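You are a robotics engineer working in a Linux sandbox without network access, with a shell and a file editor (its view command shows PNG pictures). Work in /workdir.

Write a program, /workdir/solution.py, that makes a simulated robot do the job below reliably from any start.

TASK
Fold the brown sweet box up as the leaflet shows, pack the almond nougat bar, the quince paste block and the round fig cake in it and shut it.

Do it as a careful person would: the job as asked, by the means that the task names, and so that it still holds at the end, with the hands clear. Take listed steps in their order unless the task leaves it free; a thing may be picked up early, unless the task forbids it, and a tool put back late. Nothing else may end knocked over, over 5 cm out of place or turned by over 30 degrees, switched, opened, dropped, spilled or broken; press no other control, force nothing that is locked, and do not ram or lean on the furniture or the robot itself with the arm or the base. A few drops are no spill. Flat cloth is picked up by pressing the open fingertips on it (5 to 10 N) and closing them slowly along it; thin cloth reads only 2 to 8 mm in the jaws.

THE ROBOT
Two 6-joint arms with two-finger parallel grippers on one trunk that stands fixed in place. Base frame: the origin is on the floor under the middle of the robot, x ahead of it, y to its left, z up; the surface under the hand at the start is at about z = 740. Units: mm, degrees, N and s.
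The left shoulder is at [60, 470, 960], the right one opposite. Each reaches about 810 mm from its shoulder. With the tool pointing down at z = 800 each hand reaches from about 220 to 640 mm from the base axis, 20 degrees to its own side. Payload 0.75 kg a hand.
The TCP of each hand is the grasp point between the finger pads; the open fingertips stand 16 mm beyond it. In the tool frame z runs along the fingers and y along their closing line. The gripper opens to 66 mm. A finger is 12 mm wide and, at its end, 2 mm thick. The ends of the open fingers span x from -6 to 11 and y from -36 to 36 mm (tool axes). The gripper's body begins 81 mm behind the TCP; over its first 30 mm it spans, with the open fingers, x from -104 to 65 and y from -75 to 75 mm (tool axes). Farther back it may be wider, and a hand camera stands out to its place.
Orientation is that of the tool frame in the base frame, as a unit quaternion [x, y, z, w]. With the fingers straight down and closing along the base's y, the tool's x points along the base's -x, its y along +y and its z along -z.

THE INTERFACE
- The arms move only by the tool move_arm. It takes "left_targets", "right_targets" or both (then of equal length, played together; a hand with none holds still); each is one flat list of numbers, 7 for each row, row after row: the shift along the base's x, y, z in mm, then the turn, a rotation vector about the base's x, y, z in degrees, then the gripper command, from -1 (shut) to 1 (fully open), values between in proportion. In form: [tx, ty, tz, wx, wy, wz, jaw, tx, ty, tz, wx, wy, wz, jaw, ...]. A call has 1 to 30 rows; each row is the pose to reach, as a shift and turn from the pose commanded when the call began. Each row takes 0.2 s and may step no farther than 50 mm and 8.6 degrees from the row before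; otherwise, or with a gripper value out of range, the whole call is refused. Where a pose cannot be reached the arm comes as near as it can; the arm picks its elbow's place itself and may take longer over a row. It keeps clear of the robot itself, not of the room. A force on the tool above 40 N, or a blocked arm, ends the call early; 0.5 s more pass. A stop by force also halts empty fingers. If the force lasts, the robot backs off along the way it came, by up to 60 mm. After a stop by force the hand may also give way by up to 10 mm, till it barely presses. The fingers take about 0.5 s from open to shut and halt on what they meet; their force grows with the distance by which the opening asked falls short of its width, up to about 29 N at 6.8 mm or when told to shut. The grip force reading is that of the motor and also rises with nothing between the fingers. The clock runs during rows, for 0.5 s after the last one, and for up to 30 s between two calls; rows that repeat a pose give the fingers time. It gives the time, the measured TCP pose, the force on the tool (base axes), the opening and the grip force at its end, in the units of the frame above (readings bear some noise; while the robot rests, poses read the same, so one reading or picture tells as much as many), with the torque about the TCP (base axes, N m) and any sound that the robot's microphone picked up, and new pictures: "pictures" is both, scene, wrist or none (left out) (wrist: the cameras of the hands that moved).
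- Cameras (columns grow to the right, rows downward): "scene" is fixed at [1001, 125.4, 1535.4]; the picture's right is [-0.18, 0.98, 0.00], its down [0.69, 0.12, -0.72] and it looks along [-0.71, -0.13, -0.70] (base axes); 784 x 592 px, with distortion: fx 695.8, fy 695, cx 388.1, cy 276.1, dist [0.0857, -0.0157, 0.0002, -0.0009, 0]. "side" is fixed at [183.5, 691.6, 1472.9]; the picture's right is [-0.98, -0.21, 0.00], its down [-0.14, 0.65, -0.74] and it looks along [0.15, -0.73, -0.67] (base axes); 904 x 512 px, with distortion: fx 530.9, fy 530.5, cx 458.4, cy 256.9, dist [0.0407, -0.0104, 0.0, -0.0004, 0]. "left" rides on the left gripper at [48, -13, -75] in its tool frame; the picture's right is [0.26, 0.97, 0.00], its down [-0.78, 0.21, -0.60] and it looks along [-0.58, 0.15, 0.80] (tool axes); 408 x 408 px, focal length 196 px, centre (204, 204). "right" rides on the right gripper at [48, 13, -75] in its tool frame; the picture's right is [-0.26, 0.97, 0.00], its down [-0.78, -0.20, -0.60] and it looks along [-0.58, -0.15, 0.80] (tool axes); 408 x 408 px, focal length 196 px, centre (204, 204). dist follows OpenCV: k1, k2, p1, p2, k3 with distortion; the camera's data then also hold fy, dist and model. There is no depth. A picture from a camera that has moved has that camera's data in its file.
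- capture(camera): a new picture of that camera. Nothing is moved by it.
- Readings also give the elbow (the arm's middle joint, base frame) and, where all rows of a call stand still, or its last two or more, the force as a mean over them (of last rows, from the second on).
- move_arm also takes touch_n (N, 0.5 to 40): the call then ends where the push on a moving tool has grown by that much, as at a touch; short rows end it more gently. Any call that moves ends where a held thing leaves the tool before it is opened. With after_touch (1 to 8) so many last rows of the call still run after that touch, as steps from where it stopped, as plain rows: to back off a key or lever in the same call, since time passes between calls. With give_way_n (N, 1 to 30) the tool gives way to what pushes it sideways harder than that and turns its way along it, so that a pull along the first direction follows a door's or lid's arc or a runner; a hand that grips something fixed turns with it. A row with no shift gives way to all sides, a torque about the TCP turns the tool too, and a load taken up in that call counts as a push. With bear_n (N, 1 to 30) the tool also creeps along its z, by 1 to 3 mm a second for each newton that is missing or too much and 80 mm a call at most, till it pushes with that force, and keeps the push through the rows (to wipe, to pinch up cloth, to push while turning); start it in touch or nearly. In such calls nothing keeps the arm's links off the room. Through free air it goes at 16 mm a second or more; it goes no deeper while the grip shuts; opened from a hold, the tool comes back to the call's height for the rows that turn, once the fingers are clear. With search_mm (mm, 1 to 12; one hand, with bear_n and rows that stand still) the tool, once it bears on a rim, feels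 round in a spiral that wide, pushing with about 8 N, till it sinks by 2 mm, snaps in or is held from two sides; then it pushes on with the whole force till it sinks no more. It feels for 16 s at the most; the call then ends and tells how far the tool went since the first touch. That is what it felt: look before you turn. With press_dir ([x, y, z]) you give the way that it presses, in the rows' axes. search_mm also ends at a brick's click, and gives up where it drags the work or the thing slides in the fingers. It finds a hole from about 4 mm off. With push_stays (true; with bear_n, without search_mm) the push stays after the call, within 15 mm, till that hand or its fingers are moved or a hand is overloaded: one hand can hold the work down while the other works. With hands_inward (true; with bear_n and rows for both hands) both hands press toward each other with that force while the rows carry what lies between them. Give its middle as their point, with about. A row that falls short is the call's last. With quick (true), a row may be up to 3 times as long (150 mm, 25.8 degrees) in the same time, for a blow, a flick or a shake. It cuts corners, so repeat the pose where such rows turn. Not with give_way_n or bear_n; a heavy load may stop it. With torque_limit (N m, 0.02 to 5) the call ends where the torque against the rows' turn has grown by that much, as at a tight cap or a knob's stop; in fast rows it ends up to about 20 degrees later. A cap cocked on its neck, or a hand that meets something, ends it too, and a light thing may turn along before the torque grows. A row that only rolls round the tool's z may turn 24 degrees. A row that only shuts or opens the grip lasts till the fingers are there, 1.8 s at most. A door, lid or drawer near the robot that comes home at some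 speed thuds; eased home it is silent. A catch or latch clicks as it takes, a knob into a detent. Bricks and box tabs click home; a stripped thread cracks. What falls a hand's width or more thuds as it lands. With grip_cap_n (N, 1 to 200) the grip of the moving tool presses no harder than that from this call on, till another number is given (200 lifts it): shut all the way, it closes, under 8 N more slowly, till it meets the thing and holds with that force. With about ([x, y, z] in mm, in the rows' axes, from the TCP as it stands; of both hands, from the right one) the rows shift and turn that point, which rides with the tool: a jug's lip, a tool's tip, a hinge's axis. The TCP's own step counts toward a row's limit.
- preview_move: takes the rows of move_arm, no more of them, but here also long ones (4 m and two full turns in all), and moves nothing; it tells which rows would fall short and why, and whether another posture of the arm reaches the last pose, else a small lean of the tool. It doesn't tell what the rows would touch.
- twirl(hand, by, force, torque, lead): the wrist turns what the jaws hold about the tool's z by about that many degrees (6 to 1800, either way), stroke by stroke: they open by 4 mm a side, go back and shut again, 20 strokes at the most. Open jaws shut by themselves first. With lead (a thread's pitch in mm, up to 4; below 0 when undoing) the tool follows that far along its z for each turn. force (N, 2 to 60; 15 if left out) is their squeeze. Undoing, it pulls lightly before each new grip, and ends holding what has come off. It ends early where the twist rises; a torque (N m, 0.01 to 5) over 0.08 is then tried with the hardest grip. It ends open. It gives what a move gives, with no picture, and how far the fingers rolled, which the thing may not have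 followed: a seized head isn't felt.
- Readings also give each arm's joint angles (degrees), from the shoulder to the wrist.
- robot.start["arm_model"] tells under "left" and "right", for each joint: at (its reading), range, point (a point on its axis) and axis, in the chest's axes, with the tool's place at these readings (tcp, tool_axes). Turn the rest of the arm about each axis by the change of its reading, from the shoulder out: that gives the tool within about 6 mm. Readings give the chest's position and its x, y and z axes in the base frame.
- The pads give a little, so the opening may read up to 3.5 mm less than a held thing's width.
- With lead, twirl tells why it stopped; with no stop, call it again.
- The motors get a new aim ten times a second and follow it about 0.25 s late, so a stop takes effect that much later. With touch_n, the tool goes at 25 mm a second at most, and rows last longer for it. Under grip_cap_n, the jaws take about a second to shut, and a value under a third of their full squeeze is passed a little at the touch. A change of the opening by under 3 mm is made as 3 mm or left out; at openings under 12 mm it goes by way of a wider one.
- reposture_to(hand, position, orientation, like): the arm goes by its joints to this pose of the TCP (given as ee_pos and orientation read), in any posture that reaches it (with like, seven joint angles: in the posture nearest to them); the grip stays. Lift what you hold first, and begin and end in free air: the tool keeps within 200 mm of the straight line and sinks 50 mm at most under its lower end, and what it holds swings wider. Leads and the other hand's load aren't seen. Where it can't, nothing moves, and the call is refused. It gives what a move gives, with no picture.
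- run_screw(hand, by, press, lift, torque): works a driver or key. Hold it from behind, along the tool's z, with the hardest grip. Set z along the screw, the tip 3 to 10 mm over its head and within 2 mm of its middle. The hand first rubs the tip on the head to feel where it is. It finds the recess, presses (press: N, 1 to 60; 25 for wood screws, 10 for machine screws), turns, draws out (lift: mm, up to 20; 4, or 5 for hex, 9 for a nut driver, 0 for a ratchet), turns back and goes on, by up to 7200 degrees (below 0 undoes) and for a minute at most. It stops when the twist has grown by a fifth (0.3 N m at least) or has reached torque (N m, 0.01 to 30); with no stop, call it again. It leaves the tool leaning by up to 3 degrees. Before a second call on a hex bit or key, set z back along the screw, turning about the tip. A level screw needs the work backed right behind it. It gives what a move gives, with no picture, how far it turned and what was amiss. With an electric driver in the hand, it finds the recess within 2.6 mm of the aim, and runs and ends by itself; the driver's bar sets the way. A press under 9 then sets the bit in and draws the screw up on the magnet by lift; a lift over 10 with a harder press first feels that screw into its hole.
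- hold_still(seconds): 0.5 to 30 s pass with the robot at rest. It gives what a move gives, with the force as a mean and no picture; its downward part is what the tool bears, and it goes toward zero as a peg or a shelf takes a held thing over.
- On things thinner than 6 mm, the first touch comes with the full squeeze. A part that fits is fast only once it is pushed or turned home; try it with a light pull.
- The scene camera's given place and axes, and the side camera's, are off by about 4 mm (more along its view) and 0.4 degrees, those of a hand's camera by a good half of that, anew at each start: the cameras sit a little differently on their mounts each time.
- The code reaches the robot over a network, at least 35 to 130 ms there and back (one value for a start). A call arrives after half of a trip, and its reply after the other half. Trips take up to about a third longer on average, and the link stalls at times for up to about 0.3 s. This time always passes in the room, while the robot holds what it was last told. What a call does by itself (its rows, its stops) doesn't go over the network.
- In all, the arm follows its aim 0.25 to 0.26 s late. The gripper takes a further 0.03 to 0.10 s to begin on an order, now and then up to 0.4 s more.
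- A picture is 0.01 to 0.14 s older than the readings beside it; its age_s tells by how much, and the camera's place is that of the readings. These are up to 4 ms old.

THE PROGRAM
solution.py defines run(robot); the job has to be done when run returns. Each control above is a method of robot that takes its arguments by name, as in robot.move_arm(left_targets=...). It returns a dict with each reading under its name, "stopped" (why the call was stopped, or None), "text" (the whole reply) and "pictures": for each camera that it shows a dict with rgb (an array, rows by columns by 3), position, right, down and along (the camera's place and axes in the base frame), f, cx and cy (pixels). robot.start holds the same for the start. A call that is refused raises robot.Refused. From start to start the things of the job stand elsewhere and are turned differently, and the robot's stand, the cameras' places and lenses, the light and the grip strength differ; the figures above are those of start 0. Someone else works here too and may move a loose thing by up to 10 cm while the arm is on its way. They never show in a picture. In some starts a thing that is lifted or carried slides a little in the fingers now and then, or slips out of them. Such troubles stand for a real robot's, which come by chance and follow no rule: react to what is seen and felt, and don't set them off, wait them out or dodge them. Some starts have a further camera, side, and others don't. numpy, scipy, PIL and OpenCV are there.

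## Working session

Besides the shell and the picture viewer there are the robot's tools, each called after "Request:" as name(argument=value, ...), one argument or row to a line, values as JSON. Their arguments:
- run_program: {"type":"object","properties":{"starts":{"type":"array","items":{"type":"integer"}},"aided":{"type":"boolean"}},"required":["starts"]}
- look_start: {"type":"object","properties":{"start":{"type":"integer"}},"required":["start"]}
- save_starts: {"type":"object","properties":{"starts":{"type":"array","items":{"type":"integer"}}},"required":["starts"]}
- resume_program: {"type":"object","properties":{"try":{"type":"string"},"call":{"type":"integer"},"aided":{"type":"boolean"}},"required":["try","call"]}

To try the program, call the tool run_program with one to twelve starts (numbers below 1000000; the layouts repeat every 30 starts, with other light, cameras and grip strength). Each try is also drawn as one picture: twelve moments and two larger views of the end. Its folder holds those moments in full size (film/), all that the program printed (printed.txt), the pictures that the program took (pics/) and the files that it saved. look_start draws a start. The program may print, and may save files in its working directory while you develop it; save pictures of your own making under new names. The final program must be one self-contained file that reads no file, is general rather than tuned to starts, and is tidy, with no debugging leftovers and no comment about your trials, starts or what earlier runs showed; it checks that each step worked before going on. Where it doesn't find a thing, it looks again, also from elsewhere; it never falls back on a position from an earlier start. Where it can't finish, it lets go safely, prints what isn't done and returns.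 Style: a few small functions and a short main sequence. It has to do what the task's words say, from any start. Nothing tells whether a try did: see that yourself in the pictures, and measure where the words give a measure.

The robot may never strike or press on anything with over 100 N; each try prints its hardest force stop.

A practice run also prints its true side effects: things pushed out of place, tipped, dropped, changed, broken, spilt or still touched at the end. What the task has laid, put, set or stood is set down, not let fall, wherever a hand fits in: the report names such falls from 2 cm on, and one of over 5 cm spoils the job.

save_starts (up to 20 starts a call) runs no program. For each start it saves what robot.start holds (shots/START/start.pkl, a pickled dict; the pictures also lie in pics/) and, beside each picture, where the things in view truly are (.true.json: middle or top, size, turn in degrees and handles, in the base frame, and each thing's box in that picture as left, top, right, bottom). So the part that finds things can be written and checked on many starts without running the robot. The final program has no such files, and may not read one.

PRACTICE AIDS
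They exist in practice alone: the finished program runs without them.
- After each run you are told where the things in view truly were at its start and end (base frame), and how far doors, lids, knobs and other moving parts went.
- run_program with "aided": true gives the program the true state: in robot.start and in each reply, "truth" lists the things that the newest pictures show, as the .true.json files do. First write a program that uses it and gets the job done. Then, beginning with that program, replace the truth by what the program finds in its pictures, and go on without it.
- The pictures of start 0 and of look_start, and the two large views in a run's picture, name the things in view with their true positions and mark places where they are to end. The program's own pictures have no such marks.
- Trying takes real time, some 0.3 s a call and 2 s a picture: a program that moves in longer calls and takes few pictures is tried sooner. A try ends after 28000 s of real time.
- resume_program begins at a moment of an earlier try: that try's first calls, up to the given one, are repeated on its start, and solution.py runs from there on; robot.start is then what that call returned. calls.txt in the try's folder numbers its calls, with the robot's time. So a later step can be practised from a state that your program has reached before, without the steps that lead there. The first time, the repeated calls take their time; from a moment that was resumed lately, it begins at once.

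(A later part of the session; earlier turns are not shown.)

```bash
cd /workdir && cat src/a_geom.py src/b_model.py
```

```text
import cv2
import numpy as np
from scipy.ndimage import gaussian_filter1d, map_coordinates, minimum_filter1d
from scipy.spatial.transform import Rotation

# ------------------------------------------------------------------ geometry (mm, degrees)

X, Y, Z = np.eye(3)
TABLE = 740.0
HANDS = ("left", "right")


def unit(v):
    return np.asarray(v, float) / np.linalg.norm(v)


def rot(axis, degrees):
    return cv2.Rodrigues(unit(axis) * np.radians(degrees))[0]


def from_rotvec(degrees):
    return cv2.Rodrigues(np.radians(np.asarray(degrees, float)))[0]


def rotvec(R):
    return Rotation.from_matrix(R).as_rotvec(degrees=True)


def pose(R=np.eye(3), p=(0, 0, 0)):
    T = np.eye(4)
    T[:3, :3], T[:3, 3] = R, p
    return T


def inv(T):
    return pose(T[:3, :3].T, -T[:3, 3] @ T[:3, :3])


def turn_about(point, axis, degrees):
    R = rot(axis, degrees)
    return pose(R, point - R @ point)


def apply(T, points):
    return np.asarray(points, float) @ T[:3, :3].T + T[:3, 3]


def nudged(T, step):
    """T shifted by step[:3] and turned about its own origin by step[3:], in base axes."""
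    return pose(from_rotvec(step[3:]) @ T[:3, :3], T[:3, 3] + step[:3])


def step_between(A, B):
    return np.r_[B[:3, 3] - A[:3, 3], rotvec(B[:3, :3] @ A[:3, :3].T)]


def in_polygon(polygon, points):
    x, y = points[:, 0, None], points[:, 1, None]
    a = np.asarray(polygon, float)
    b = np.roll(a, -1, 0)
    across = a[:, 0] + (y - a[:, 1]) * (b[:, 0] - a[:, 0]) / (b[:, 1] - a[:, 1] + 1e-9)
    return (((a[:, 1] > y) != (b[:, 1] > y)) & (x < across)).sum(1) % 2 == 1


class Chain:
    """The kinematics of one arm."""

    JOINTS = [0, 1, 3, 4, 5, 6]

    def __init__(self, start, hand):
        model, chest = start["arm_model"][hand], np.array(start["chest position"])
        self.at, self.limits, points, axes = (
            np.array(model[key])[self.JOINTS] for key in ("at", "range", "point", "axis"))
        self.points, self.axes = points + chest, np.array([unit(a) for a in axes])
        axes = Rotation.from_matrix(np.array(model["tool_axes"]).T).as_matrix()
        self.tool = pose(axes, np.array(model["tcp"]) + chest)

    def links(self, q):
        """The tool's pose, and a point on each joint's axis with that axis."""
        T, points, axes = np.eye(4), [], []
        for point, axis, turn in zip(self.points, self.axes, q - self.at):
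            points.append(apply(T, point))
            axes.append(T[:3, :3] @ axis)
            T = T @ turn_about(point, axis, turn)
        return T @ self.tool, np.array(points), np.array(axes)

    def fk(self, q):
        return self.links(q)[0]

    def jacobian(self, q):
        T, points, axes = self.links(q)
        return T, np.vstack([np.radians(np.cross(axes, T[:3, 3] - points)).T, axes.T])

    def ik(self, T, q):
        """The joint angles near q that give the pose T, or None."""
        q = np.array(q, float)
        for _ in range(40):
            here, J = self.jacobian(q)
            miss = step_between(here, T)
            if np.abs(miss).max() < 0.02:
                return q
            step = np.linalg.solve(J.T @ J + 1e-3 * np.eye(6), J.T @ miss)
            q += step * min(1, 20 / np.abs(step).max())
        return None

    def torques(self, q, point, force):
        """The joint torques (N m) that exert a force at a point of the tool."""
        T, points, axes = self.links(q)
        return (np.cross(apply(T, point) - points, force) * axes).sum(1) / 1000

    def weight(self, q):
        """The joint torques (N m) from the arm's own weight."""
        T, points, axes = self.links(q)
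        middles = [points[0], points[[1, 2]].mean(0), points[[2, 4]].mean(0), points[3],
                   points[[4, 5]].mean(0), apply(T, [-8, 0, -100])]
        loads = np.triu(np.tile([0, 7.8, 7.4, 0, 1.5, 6.4], (6, 1)))
        return (np.cross(loads @ middles - loads.sum(1)[:, None] * points, -Z) * axes).sum(1) / 1000

    def margin(self, q):
        return min((q - self.limits[:, 0]).min(), (self.limits[:, 1] - q).min())


# ------------------------------------------------------------------ the blank
# Box frame: origin in the middle of the bottom panel, Y toward the lid, Z up.

CARD = 3.0


def both_sides(half):
    return half + [(-x, y) for x, y in half[::-1]]


def mirrored(outline, sx, sy=1):
    return [(sx * x, sy * y) for x, y in outline][::sx * sy]


def blank_panels():
    """name: (parent, point on the crease, crease axis, outline lying flat, anticlockwise)."""
    ear = [(94.5, 93), (142.5, 93), (142.5, 136), (133, 153.3), (94.5, 153.3)]
    wing = [(87, 153), (100.5, 158.5), (114.5, 174), (131.5, 205), (131.5, 308), (87, 326)]
    inner = [(33, -208.5), (35, -211.5), (65, -211.5), (67, -208.5), (85.5, -208.5), (88, -156.5)]
    side = [(91.5, -93), (144.5, -93), (144.5, 93), (91.5, 93)]
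    panels = {
        "base": (None, 0 * X, X, both_sides([(91.5, -96.5), (91.5, 96.5)])),
        "front": ("base", -96.5 * Y, -X, both_sides([(91.5, -149.5), (91.5, -96.5)])),
        "top": ("front", -149.5 * Y, -X, both_sides([(88, -156.5), (88, -149.5)])),
        "inner": ("top", -156.5 * Y, -X, both_sides(inner)),
        "back": ("base", 96.5 * Y, X, both_sides([(91.5, 96.5), (91.5, 149.5)])),
        "lid": ("back", 149.5 * Y, X, both_sides([(87, 149.5), (87, 332.5)])),
        "flap": ("lid", 332.5 * Y, X, both_sides([(82, 332.5), (70.5, 376.5)])),
    }
    for s, tag in ((1, "R"), (-1, "L")):
        panels["side" + tag] = ("base", s * 91.5 * X, -s * Y, mirrored(side, s))
        panels["earF" + tag] = ("side" + tag, -93 * Y, -X, mirrored(ear, s, -1))
        panels["earB" + tag] = ("side" + tag, 93 * Y, X, mirrored(ear, s))
        panels["wing" + tag] = ("lid", s * 87 * X, -s * Y, mirrored(wing, s))
    return panels


PANELS = blank_panels()
NAMES = list(PANELS)
FOLDS = NAMES[1:]


def panel_frames(box, angles):
    """For each panel, the map from flat-blank coordinates to the base frame."""
    frames = {"base": box}
    for name in FOLDS:
        parent, point, axis, _ = PANELS[name]
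        frames[name] = frames[parent] @ turn_about(point, axis, angles.get(name, 0))
    return frames


def carried_by(fold, name):
    return name is not None and (name == fold or carried_by(fold, PANELS[name][0]))


CUT, SLIT, CREASE = range(3)


def blank_marks(spacing=5):
    """Points along the cuts, slits and creases: rows of x, y, outward normal, kind, panel."""
    def on_card(p):
        return any(in_polygon(panel[3], p[None])[0] for panel in PANELS.values())

    marks = [(s * x, -91.2, 0, 1, SLIT, 0) for s in (1, -1) for x in range(35, 66, 4)]
    for index, (name, (parent, point, axis, outline)) in enumerate(PANELS.items()):
        corners = np.array(outline, float)
        for a, b in zip(corners, np.roll(corners, -1, 0)):
            normal, count = unit([b[1] - a[1], a[0] - b[0]]), int(np.linalg.norm(b - a) / spacing)
            for p in a + np.outer((np.arange(count) + 0.5) / max(count, 1), b - a):
                if not on_card(p + 0.5 * normal):
                    marks.append((*p, *normal, CUT, index))
                    if name.startswith("ear") and on_card(p + 6 * normal):
                        marks.append((*(p + 1.5 * normal), *normal, SLIT, index))
                elif parent and abs((p - point[:2]) @ normal) < 0.1:
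                    marks.append((*p, *normal, CREASE, index))
    return np.array(marks)


MARKS = blank_marks()
CARRIES = np.array([[carried_by(fold, name) for fold in FOLDS] for name in NAMES])
```

```bash
cd /workdir && cat src/c_vision.py
```

```text
# ------------------------------------------------------------------ seeing


def camera_pose(picture):
    axes = np.array([picture["right"], picture["down"], picture["along"]]).T
    return pose(Rotation.from_matrix(axes).as_matrix(), picture["position"])


def project(picture, camera, points):
    q = (points - camera[:3, 3]) @ camera[:3, :3]
    depth = np.maximum(q[..., 2], 5)
    x, y = q[..., 0] / depth, q[..., 1] / depth
    if "dist" in picture:
        k1, k2, p1, p2, k3 = picture["dist"]
        r = np.minimum(x * x + y * y, 1.5)
        bend = 1 + k1 * r + k2 * r * r + k3 * r ** 3
        x, y = (x * bend + 2 * p1 * x * y + p2 * (r + 2 * x * x),
                y * bend + p1 * (r + 2 * y * y) + 2 * p2 * x * y)
    return np.stack([picture["f"] * x + picture["cx"],
                     picture.get("fy", picture["f"]) * y + picture["cy"]], -1)


def first_hit(frames, eye, points):
    """How far along each ray (0 at the eye, 1 at the point) card is first met, and which panel."""
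    reach, which = np.full(len(points), np.inf), np.full(len(points), -1)
    for index, name in enumerate(NAMES):
        back = inv(frames[name])
        e, d = apply(back, eye), (points - eye) @ back[:3, :3].T
        t = (np.sign(e[2]) * CARD / 2 - e[2]) / (d[:, 2] + 1e-9)
        hit = (t > 0) & (t < reach) & in_polygon(PANELS[name][3], e + t[:, None] * d)
        reach[hit], which[hit] = t[hit], index
    return reach, which


class View:
    """One picture, with the arm's joint readings if its camera rides on a hand."""

    def __init__(self, name, picture, q=None):
        self.name, self.picture, self.q = name, picture, q
        self.read = camera_pose(picture)
        rgb = picture["rgb"].astype(np.float32)
        red, green, blue = np.moveaxis(np.log(rgb + 12), 2, 0)
        self.channels = red - green, green - blue, np.log(rgb.mean(2) + 10), rgb.max(2)

    def profiles(self, uv, normal, offsets):
        along = np.c_[-normal[:, 1], normal[:, 0]][:, None]
        line = uv[:, None] + offsets[:, None] * normal[:, None]
        lines = np.array([line + k * along for k in (-1.5, 0, 1.5)])
        return [map_coordinates(c, [lines[..., 1], lines[..., 0]], order=1, mode="nearest").mean(0)
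                for c in self.channels]


def visible_marks(view, camera, frames, angles):
    """The marks that should show: their rows, places, pixels and outward normals in the picture."""
    eye, kind, panel = camera[:3, 3], MARKS[:, 4], MARKS[:, 5].astype(int)
    F = np.array([frames[name] for name in NAMES])[panel]
    points = np.einsum("nij,nj->ni", F[:, :3, :2], MARKS[:, :2]) + F[:, :3, 3]
    outward, face = np.einsum("nij,nj->ni", F[:, :3, :2], MARKS[:, 2:4]), F[:, :3, 2]
    facing = np.sign(((eye - points) * face).sum(1))
    rim_shows = (kind == CUT) & (((eye - points) * outward).sum(1) > 0)
    points = points + face * (CARD / 2 * np.where(rim_shows, -facing, facing))[:, None]
    distance = np.linalg.norm(points - eye, axis=1)
    across = np.cross(np.cross(face, outward), points - eye)
    across *= (np.sign((across * outward).sum(1)) / (np.linalg.norm(across, axis=1) + 1e-9))[:, None]
    uv = project(view.picture, camera, points)
    normal = project(view.picture, camera, points + np.cross(face, outward)) - uv
    normal = np.c_[normal[:, 1], -normal[:, 0]] / (np.linalg.norm(normal, axis=1)[:, None] + 1e-9)
    normal *= np.sign(((project(view.picture, camera, points + across) - uv) * normal).sum(1))[:, None]
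    size = np.array(view.channels[0].shape[::-1])
    shown = ((points - eye) @ camera[:3, 2] > 20) & (uv > 3).all(1) & (uv < size - 4).all(1)
    reach, which = first_hit(frames, eye, points)
    shown &= (reach > 1 - 4 / distance) | (which == panel)
    pixel = (distance / view.picture["f"])[:, None]
    beyond = [first_hit(frames, eye, points + across * np.maximum(k * pixel, k))[1] for k in (2.5, 5)]
    bent = np.abs([0] + [angles[name] for name in FOLDS])[panel] > 8
    shown &= np.where(kind == CUT, (beyond[0] < 0) & (beyond[1] < 0), (facing > 0) & ~bent)
    return MARKS[shown], points[shown], uv[shown], normal[shown]


def find_marks(view, kind, uv, normal, span):
    """Search along each normal for its mark; gives which were found, and where."""
    offsets = np.arange(-span - 6, span + 6.1, 0.5)
    red, _, light, value = view.profiles(uv, normal, offsets)
    lit = minimum_filter1d(value, 13) > 55
    cut = -gaussian_filter1d(red, 2.5, order=1) * 6.3 / 0.06 * lit
    cut *= np.roll(red, 6, 1) > -0.03
    flanks = np.minimum(np.roll(red, 12, 1), np.roll(red, -12, 1)) > -0.02
    slit = gaussian_filter1d(light, 2.5, order=2) * 80 * flanks
    crease = gaussian_filter1d(light, 5, order=2) * 2400
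    crease *= (minimum_filter1d(red, 25) > -0.02) & (minimum_filter1d(value, 25) > 70)
    score = np.choose(kind.astype(int)[:, None], [cut, slit, crease])[:, 12:-12]
    offsets = offsets[12:-12]
    best = (np.minimum(score, 4 + score / 20) * np.exp(-0.5 * (offsets / span) ** 2)).argmax(1)
    inner, rows = np.clip(best, 1, len(offsets) - 2), np.arange(len(best))
    a, b, c = (score[rows, inner + k] for k in (-1, 0, 1))
    shift = offsets[inner] + np.clip(0.25 * (a - c) / (a - 2 * b + c - 1e-9), -1, 1)
    return (b > 1) & (best == inner), uv + shift[:, None] * normal


class World:
    """What is known of the box, the arms' joint errors and the cameras' mounts, with its spread."""

    SPREADS = {
        "box": [30, 30, 0.3, 0.05, 0.05, 8], "folds": [0.05] * len(FOLDS),
        "left joints": [1.5, 1.2, 1.5, 3, 3, 3.5], "right joints": [1.5, 1.2, 1.5, 3, 3, 3.5],
        "left foot": [1.5] * 3 + [0.2] * 3, "right foot": [1.5] * 3 + [0.2] * 3,
        "left": [2, 2, 2, 0.3, 0.3, 0.3], "right": [2, 2, 2, 0.3, 0.3, 0.3],
        "scene": [5, 5, 5, 0.4, 0.4, 0.4], "side": [5, 5, 5, 0.4, 0.4, 0.4],
        "left play": [0.7] * 3 + [0.15] * 3, "right play": [0.7] * 3 + [0.15] * 3,
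    }

    def __init__(self, chains):
        self.chains = chains
        ends = np.cumsum([len(s) for s in self.SPREADS.values()])
        self.part = {k: np.arange(e - len(s), e) for (k, s), e in zip(self.SPREADS.items(), ends)}
        self.x = np.zeros(ends[-1])
        self.cov = np.diag(np.concatenate(list(self.SPREADS.values())) ** 2)

    def __getitem__(self, key):
        return self.x[self.part[key]]

    def reset(self, index, value, spread):
        self.x[index] = value
        self.cov[index, :] = self.cov[:, index] = 0
        self.cov[index, index] = np.square(spread)

    def expect(self, **folds):
        """Give folds a new guess, each as (angle, spread)."""
        for name, (angle, spread) in folds.items():
            self.reset(self.part["folds"][FOLDS.index(name)], angle, spread)

    def loosen(self, shift, turn):
        index = self.part["box"][[0, 1, 5]]
        self.cov[index, index] += np.square([shift, shift, turn])

    @property
    def box(self):
        x = self["box"]
        return pose(from_rotvec([x[3], x[4], 0]) @ rot(Z, x[5]), x[:3])

    @property
    def angles(self):
        return dict(zip(FOLDS, self["folds"]))

    @property
    def frames(self):
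        return panel_frames(self.box, self.angles)

    def correction(self, hand, q):
        """The map from where a hand is read to where it is."""
        chain = self.chains[hand]
        return self.foot(hand) @ chain.fk(q + self[hand + " joints"]) @ inv(chain.fk(q))

    def foot(self, hand):
        """How the arm as a whole stands off its nominal place."""
        shoulder = pose(p=self.chains[hand].points[1])
        return nudged(shoulder, self[hand + " foot"]) @ inv(shoulder)

    def camera(self, view):
        mount = self[view.name]
        camera = view.read @ pose(from_rotvec(mount[3:]), mount[:3])
        if view.q is None:
            return camera
        return nudged(self.correction(view.name, view.q) @ camera, self[view.name + " play"])

    def slopes(self, view, camera, frames, points, panel, normal):
        """How each point's distance from its mark in the picture changes with the state."""
        uv = project(view.picture, camera, points)
        g = np.array([((project(view.picture, camera, points + 0.1 * a) - uv) * normal).sum(1) * 10
                      for a in (X, Y, Z)]).T

        def turning(point, axes):
            return np.radians(np.cross(points - point, g) @ np.transpose(axes))

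        J = np.zeros((len(points), len(self.x)))
        J[:, self.part["box"]] = np.c_[g, turning(self["box"][:3], np.eye(3))]
        for k, name in enumerate(FOLDS):
            F, (_, point, axis, _) = frames[name], PANELS[name]
            J[:, self.part["folds"][k]] = turning(apply(F, point), F[:3, :3] @ axis) * CARRIES[panel, k]
        J[:, self.part[view.name]] = -np.c_[g @ camera[:3, :3], turning(camera[:3, 3], camera[:3, :3].T)]
        if view.q is not None:
            J[:, self.part[view.name + " play"]] = -np.c_[g, turning(camera[:3, 3], np.eye(3))]
            _, pivots, axes = self.chains[view.name].links(view.q + self[view.name + " joints"])
            J[:, self.part[view.name + " foot"]] = -np.c_[g, turning(pivots[1], np.eye(3))]
            J[:, self.part[view.name + " joints"]] = -np.array(list(map(turning, pivots, axes))).T
        return J, uv

    def observe(self, views, rounds=7):
        """Fit the state to these pictures, narrowing the search round by round."""
        for hand in HANDS:
            self.reset(self.part[hand + " play"], 0, self.SPREADS[hand + " play"])
        prior, known, spread = self.x.copy(), np.linalg.inv(self.cov), self.cov
        for step in range(rounds):
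            found, frames = [], self.frames
            for view in views:
                camera = self.camera(view)
                marks, points, uv, normal = visible_marks(view, camera, frames, self.angles)
                panel = marks[:, 5].astype(int)
                J, _ = self.slopes(view, camera, frames, points, panel, normal)
                doubt = np.sqrt(np.einsum("ni,ij,nj->n", J, spread, J))
                span = np.clip(2.2 * doubt * 0.62 ** step, 2.5, 40)
                usable = span < np.array([99, 20, 9])[marks[:, 4].astype(int)]
                seen, where = np.zeros(len(span), bool), uv.copy()
                for low, high in ((0, 3), (3, 5), (5, 9), (9, 16), (16, 26), (26, 40)):
                    pick = usable & (span > low) & (span <= high)
                    if pick.any():
                        seen[pick], where[pick] = find_marks(view, marks[pick, 4], uv[pick], normal[pick], high)
                miss = ((uv - where) * normal).sum(1)
                found.append((J[seen], miss[seen], span[seen], marks[seen]))
                view.tally = marks, seen & (np.abs(miss) < 1.5), uv, where
            J, miss, span, marks = (np.concatenate(part) for part in zip(*found))
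            move = np.zeros(len(self.x))
            for _ in range(6):
                weight = np.where(marks[:, 4] == CREASE, 0.3, 1) / (0.45 * span) ** 2
                weight /= 1 + ((miss + J @ move) / (0.25 * span)) ** 2
                H = known + J.T @ (J * weight[:, None])
                move = -np.linalg.solve(H, J.T @ (weight * miss) + known @ (self.x - prior))
            self.x += move
        self.cov = np.linalg.inv(H)
```

```bash
cd /workdir && cat src/d_motion.py src/e_fold.py
```

```text
# ------------------------------------------------------------------ moving

TIP = np.array([2.5, 0, 16.0])  # the middle of the fingertips in the tool frame
OPEN = 66.0
DOWN = np.diag([-1.0, 1, -1])
GIVE = np.array([0.5, 0.216, 0.252, 0.73, 0.7, 2.0])  # degrees that each joint yields per N m
SAG = np.array([0, 0.16, 0.185, 0.55, 0.42, 0])  # degrees per N m of the arm's own weight
DRAG = np.array([[0.3, 0.2, 0.28, 0.15, 0.13, 0.3], [0, 0.075, 0.065, 0, 0, 0]])  # friction: flat, by weight


class Failed(Exception):
    """A step that cannot be finished."""


def tool(tip, along, closing, finger=0.0):
    """The tool pose with its fingers along `along`, and the fingertip at tool y = finger on `tip`."""
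    z = unit(along)
    y = unit(closing - (closing @ z) * z)
    R = np.array([np.cross(y, z), y, z]).T
    return pose(R, np.asarray(tip, float) - R @ (TIP + finger * Y))


class Aim:
    """A true tool pose with its finger gap and the force that the fingertips are to exert."""

    def __init__(self, T, gap, force=(0, 0, 0)):
        self.T, self.gap, self.force = T, gap, np.asarray(force, float)

    def toward(self, other, share):
        return Aim(nudged(self.T, step_between(self.T, other.T) * share),
                   self.gap + (other.gap - self.gap) * share, self.force + (other.force - self.force) * share)


class Arm:
    """One arm: its readings, the pose last commanded, and where it truly is."""

    def __init__(self, hand, world, start):
        self.hand, self.world, self.chain = hand, world, world.chains[hand]
        self.update(start)
        self.restart(self.read)

    def update(self, reply):
        hand = self.hand
        self.read = pose(Rotation.from_quat(reply[hand + "_orientation"]).as_matrix(), reply[hand + "_ee_pos"])
        self.q = np.array(reply[hand + "_joint angles"])[Chain.JOINTS]
        self.width, self.force = reply[hand + "_grip_width"], np.array(reply[hand + "_ft_force"])

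    def restart(self, commanded):
        self.commanded, self.aim = commanded, Aim(self.true, self.width)
        self.planned = self.strained = self.q
        self.heading, self.trim = np.zeros(6), np.zeros(6)

    @property
    def true(self):
        return self.world.correction(self.hand, self.q) @ self.read

    def solve(self, T, q):
        """The joint readings near q at which the tool truly is at T, or None if out of reach."""
        error = self.world[self.hand + " joints"]
        q = self.chain.ik(inv(self.world.foot(self.hand)) @ T, q + error)
        return q - error if q is not None and self.chain.margin(q - error) > 0.3 else None

    def command_for(self, aim):
        """The pose to command so that the soft joints end up at the aim and exert its force."""
        q = self.solve(nudged(aim.T, self.trim), self.planned)
        if q is None:
            raise Failed(f"the {self.hand} hand cannot reach {aim.T[:3, 3].round()}")
        weight, push = self.chain.weight(q), self.chain.torques(q, TIP, aim.force)
        strained = q + 0.2 * GIVE * push
        self.heading = np.clip(self.heading + (strained - self.strained) / 0.1, -1, 1)
        self.planned, self.strained = q, strained
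        q = q - SAG * weight + GIVE * push + (DRAG[0] + DRAG[1] * np.abs(weight - push)) * self.heading
        return self.chain.fk(np.clip(q, *(self.chain.limits + [0.2, -0.2]).T))


class Rig:
    """The robot with what it knows of its world."""

    def __init__(self, robot):
        self.robot = robot
        self.world = World({hand: Chain(robot.start, hand) for hand in HANDS})
        self.arms = {hand: Arm(hand, self.world, robot.start) for hand in HANDS}
        self.fixed = [name for name in robot.start["pictures"] if name not in HANDS]

    def move(self, paths, speed=25, rest=0, **options):
        """Take arms through their aims in step, at most `speed` mm a row."""
        rows = {arm: [] for arm in paths}
        for aims in zip(*paths.values()):
            count = 1 + int(max(
                max(np.linalg.norm(span[:3]) / speed, np.linalg.norm(span[3:]) / 6)
                + np.linalg.norm(aim.force - arm.aim.force) / 6
                for arm, aim in zip(paths, aims) for span in [step_between(arm.aim.T @ pose(p=TIP), aim.T @ pose(p=TIP))]))
            for arm, aim in zip(paths, aims):
                steps = [arm.aim.toward(aim, (k + 1) / count) for k in range(count)]
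                rows[arm] += [(arm.command_for(step), step.gap) for step in steps]
                arm.aim = aim
        rows = {arm: r + r[-1:] * rest for arm, r in rows.items()}
        for first in range(0, len(rows[arm]), 30):
            reply = self.send({arm: r[first:first + 30] for arm, r in rows.items()}, **options)
            if reply["stopped"]:
                break
        return reply

    def send(self, rows, **options):
        targets = {arm.hand + "_targets": [float(v) for T, gap in r for v in (
            *step_between(arm.commanded, T), np.clip(2 * gap / OPEN - 1, -1, 1))] for arm, r in rows.items()}
        reply = self.robot.move_arm(**targets, **options)
        for arm in self.arms.values():
            arm.update(reply)
        for arm, r in rows.items():
            arm.commanded = r[-1][0]
            if reply["stopped"]:
                arm.restart(arm.chain.fk(arm.q - SAG * arm.chain.weight(arm.q)))
        return reply

    def go(self, arm, T, gap=None, force=(0, 0, 0), **options):
        return self.move({arm: [Aim(T, arm.aim.gap if gap is None else gap, force)]}, **options)

    def reposture(self, arm, T):
        """Go by the joints to a pose as it is read; the commanded pose is known from then on."""
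        arm.update(self.robot.reposture_to(
            hand=arm.hand, position=T[:3, 3].tolist(), orientation=Rotation.from_matrix(T[:3, :3]).as_quat().tolist()))
        arm.restart(T)

    def wait(self, seconds):
        reply = self.robot.hold_still(seconds=seconds)
        for arm in self.arms.values():
            arm.update(reply)

    def view(self, name):
        picture = self.robot.capture(camera=name)["pictures"][name]
        return View(name, picture, self.arms[name].q if name in HANDS else None)


# ------------------------------------------------------------------ folding
# Steps are planned in the box frame with X away from the robot; for a blank that lies the other
# way round they are mirrored and the hands swap their parts.

SET = 0.62  # the share of a bend that a crease keeps


def facing(along, closing):
    return tool(0 * X, along, np.asarray(closing, float))[:3, :3]


def tilted(toward, degrees):
    """The turn that leans an upright tool's wrist toward a level direction."""
    return rot(np.cross(Z, toward), degrees)


class Job:
    """The rig, with the hand at the front wall and the hand at the lid."""

    def __init__(self, rig):
        self.rig, self.world = rig, rig.world
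        self.sense = 1 if self.world.box[0, 0] > 0 else -1
        self.lidder, self.fronter = (rig.arms[hand] for hand in HANDS[::self.sense])

    def name(self, kind, side):
        return kind + ("R" if side * self.sense > 0 else "L")

    def aim(self, point, R, gap, force=(0, 0, 0), on=TIP, box=None):
        """The aim that puts the tool's point `on` at a point of the box."""
        frame = (self.world.box if box is None else box) @ np.diag([self.sense, 1, 1, 1])
        T = frame @ pose(R, np.asarray(point, float) - R @ on) @ np.diag([1, self.sense, 1, 1])
        return Aim(T, gap, frame[:3, :3] @ np.asarray(force, float))

    def travel(self, goals, height=85):
        """Go up, across and down to the goals."""
        def raised(aim):
            return Aim(pose(p=max(TABLE + height - apply(aim.T, TIP)[2], 0) * Z) @ aim.T, aim.gap)

        return self.rig.move({arm: [raised(arm.aim), raised(aim), aim] for arm, aim in goals.items()})

    def look(self, *arms, shift=2.0):
        self.world.loosen(shift, shift / 3)
        self.world.observe([self.rig.view(name) for name in self.rig.fixed + [arm.hand for arm in arms]])

    def resting(self, arm, x, y, tilt=28, z=1.5, force=0.0, box=None):
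        """The aim of open fingertips on the card, with the wrist leaning toward its own end of the blank."""
        back = Y if arm is self.lidder else -Y
        R = tilted(back, tilt) @ facing(-Z, np.cross(Z, back))
        return self.aim([x, y, z], R, 50, -force * Z, TIP - 5.5 * X, box)

    def other(self, arm):
        return self.lidder if arm is self.fronter else self.fronter

    def hold(self, arm, *spot, force=25):
        self.travel({arm: self.resting(arm, *spot, z=12)})
        self.rig.move({arm: [self.resting(arm, *spot), self.resting(arm, *spot, force=force)]}, speed=6)

    def park(self, arm):
        side = np.sign(arm.chain.points[0][1])
        self.travel({arm: Aim(pose(DOWN, [340, side * 340, 900]), OPEN)})

    def work(self, arm, aims, **options):
        """Take one hand through its aims while the other, which holds the card down, leans against its push."""
        holder = self.other(arm)
        held = [Aim(holder.aim.T, holder.aim.gap, [*(-0.6 * aim.force[:2]), holder.aim.force[2]]) for aim in aims]
        return self.rig.move({arm: aims, holder: held}, **options)

    def slide(self, x, y, yaw, spots):
        """Drag the blank to a place, with the hands pressing on it at these spots."""
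        start, end = self.world["box"].copy(), np.array([x, self.sense * y, 90 + self.sense * (yaw - 90)])
        step = np.zeros(6)
        step[[0, 1, 5]] = end - start[[0, 1, 5]]
        step[5] = (step[5] + 180) % 360 - 180
        boxes = [nudged(self.world.box, step * share) for share in np.linspace(0, 1.15, 5)]
        paths = {}
        for arm, spot in spots.items():
            aims = [self.resting(arm, *spot, box=box) for box in boxes]
            way = unit(apply(aims[-1].T, TIP) - apply(aims[0].T, TIP) + 1e-6)
            paths[arm] = [aims[0]] + [Aim(aim.T, aim.gap, 9 * (0.4 * way - Z)) for aim in aims] + [
                aims[-1], self.resting(arm, *spot, z=12, box=boxes[-1])]
        self.travel({arm: self.resting(arm, *spot, z=12) for arm, spot in spots.items()})
        self.rig.move(paths, speed=10)
        self.world.x[self.world.part["box"]] += step
        self.look(*spots, shift=10)

    def pad(self, crease, out, beside, flip=1):
        """The aims of a finger pad behind a panel of the bottom, for each angle and radius of its swing."""
        closing, hinge = flip * np.cross(beside, Z), np.cross(out, Z)
        corner = TIP + (closing @ out) * OPEN / 2 * Y + 6 * flip * X

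        def at(angle, radius, push=0, lift=0, lean=13, roll=22, yaw=-3, above=0):
            R = rot(np.cross(beside, out), yaw) @ tilted(out, lean) @ tilted(beside, roll) @ facing(-Z, closing)
            panel = rot(hinge, angle)
            return self.aim(crease + panel @ (radius * out - CARD / 2 * Z) + above * Z, R, OPEN,
                            panel @ (lift * Z - push * out), corner)

        return at

    def swing(self, arm, crease, out, width, beside, flip=1):
        """Get a finger pad under the edge of a flat panel.

        One corner of the fingertip lifts the edge by friction as the hand rolls about the other,
        which stays on the table. A twist then hands the edge over to the pad above that lower corner.
        """
        at = self.pad(crease, out, beside, flip)
        self.travel({arm: at(0, width + 9, 0, 0, 7, -3, 12, 12)})
        self.work(arm, [at(0, width + off, push, -press, 7, -3, 12, 0.6)
                        for off, push, press in ((9, 0, 0), (8, 0, 3), (2, 4, 3), (1, 13, 3))]
                  + [at(0, width + 2, 13, -3, 7, 28, 12), at(0, width - 1, 13, -3, 13, 28, -6)], speed=4)
        return at

    def raised(self, at, width, angles, grip, lean=13, roll=22):
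        """The aims of a swing in which the fingertip creeps from the panel's edge to the radius `grip`."""
        return [at(angle, np.interp(angle, [10, 90], [width, grip]), np.interp(angle, [30, 60], [9, 0]), 3,
                   np.interp(angle, [40, 85], [13, lean]), np.interp(angle, [30, 80], [22, roll]),
                   above=np.interp(angle, [30, 70], [-5, 0])) for angle in angles]

    def crease(self, arm, fold, crease, out, width, beside, bend, flip=1, lean=13, roll=22):
        """Bend a flat panel well past upright and hold it there, so that it springs back to upright."""
        at = self.swing(arm, np.array(crease, float), out, width, beside, flip)
        self.work(arm, self.raised(at, width, np.linspace(12, 60, 5), width - 9, lean, roll), speed=6)
        self.rig.snap("raised", arm.hand)
        self.work(arm, self.raised(at, width, np.linspace(75, bend, 7), width - 9, lean, roll), speed=8)
        self.rig.wait(3)
        self.rig.snap("bent", arm.hand)
        self.work(arm, [at(angle, width - 7, 0, 0, lean, roll) for angle in np.linspace(bend - 15, bend * 0.45, 5)], speed=12)
        self.world.expect(**{fold: (SET * (bend - 14), 6)})

    def side_wall(self, side):
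        self.hold(self.lidder, -40 * side, 45)
        self.look(self.lidder)
        self.crease(self.fronter, self.name("side", side), [91.5 * side, -55, 0], side * X, 53, -Y, 148)
        self.world.expect(**{self.name(ear, side): (-3, 4) for ear in ("earF", "earB")})
        self.look(self.fronter)

    def ear(self, arm, side, end, bend=142):
        """Take an ear loosely between the fingers and turn it round its crease, well past square."""
        def at(angle, gap, z=20):
            turn = rot(Z, side * end * angle)
            return self.aim([side * 91.5, end * 93, z] + turn @ (42 * end * Y), turn @ rot(Z, -90 * side * end) @ DOWN, gap)

        self.travel({arm: at(-10, 56)})
        self.work(arm, [at(-10, 7)], rest=2)
        self.work(arm, [at(angle, 7) for angle in np.linspace(5, bend, 9)])
        self.rig.wait(2)
        self.work(arm, [at(bend - 25, 10), at(85, 20), at(80, 40), at(80, 40, 85)])
        self.world.expect(**{self.name("earF" if end < 0 else "earB", side): (70, 8)})

    def front_wall(self):
        at = self.swing(self.fronter, -96.5 * Y, -Y, 112, -X)
        self.work(self.fronter, self.raised(at, 112, np.linspace(6, 104, 13), 92), speed=8)
        self.rig.wait(2)
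        self.rig.snap("front", self.fronter.hand, "scene")
        self.work(self.fronter, [at(70, 100), at(50, 104), at(35, 125)], speed=12)
        self.world.expect(front=(45, 8), top=(0, 4), inner=(0, 4))

    def straighten(self, side):
        at = self.pad(np.array([91.5 * side, -40, 0]), side * X, -Y)
        self.travel({self.fronter: at(50, 52)}, 110)
        self.work(self.fronter, [at(75, 44), at(94, 44, 0, 1.5), at(70, 46)], speed=6)

    def inner_wall(self):
        """One finger rolls the inner wall over and down while the other backs the front wall; then they pinch both."""
        arm = self.fronter

        def at(y, z, lean, gap, push=(0, 0)):
            return self.aim([0, y, z], tilted(-Y, lean) @ DOWN, gap, (0, *push), TIP + gap / 2 * Y)

        self.travel({arm: at(-205, 62, 35, 54)}, 125)
        self.work(arm, [at(-150, 75, 35, 54), at(-120, 92, 35, 54), at(-99, 98, 35, 54, (3, 0)),
                        at(-78, 96, 35, 54, (3, -1)), at(-61, 86, 35, 54, (2, -2))], speed=6)
        self.work(arm, [at(-52, 72, 32, 56, (1, -3)), at(-49, 55, 25, 55, (0, -4)), at(-50, 38, 17, 51, (0, -4)),
                        at(-57, 22, 8, 43, (0, -4)), at(-66, 11, -3, 37, (0, -4)), at(-72, 8, -14, 39, (-3, -3)),
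                        at(-72, 13, -14, 39, (-4, 1))], speed=4)
        self.rig.snap("roll", arm.hand)
        self.work(arm, [at(-76, 15, -14, 28), at(-82, 17, -14, 21), at(-88, 19, -13, 12), Aim(at(-88, 19, -8, 14).T, 0),
                        Aim(at(-88, 17, 0, 10).T, 0)], speed=1, rest=1)
        self.rig.snap("pinch", arm.hand)
        self.work(arm, [Aim(at(-88, 17, 0, 10).T, 0)], rest=4, grip_cap_n=7)
        self.rig.snap("light", arm.hand)
        self.work(arm, [Aim(at(-88, 6, 0, 10).T, 0, -10 * Z)], speed=2, rest=2)
        self.rig.snap("down", arm.hand)
        self.work(arm, [at(-73, 9, 0, 40)], rest=3, grip_cap_n=200)
        self.work(arm, [at(-73, 90, 0, 40)])

    def back_wall(self):
        arm, hinge = self.lidder, np.array([-40, 96.5, 0])
        at = self.swing(arm, hinge, Y, 280, X, -1)
        self.work(arm, self.raised(at, 280, np.linspace(2.5, 91, 16), 255, 30, -10), speed=14)
        self.rig.wait(2)
        self.rig.snap("back", "scene")
        self.work(arm, [self.aim(hinge + rot(X, angle) @ [0, 252, 1.5], DOWN, OPEN, on=TIP - 33 * Y)
                        for angle in np.linspace(62, 0, 8)], speed=16)
        self.rig.snap("flat", "scene")
        self.rig.wait(3)
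```

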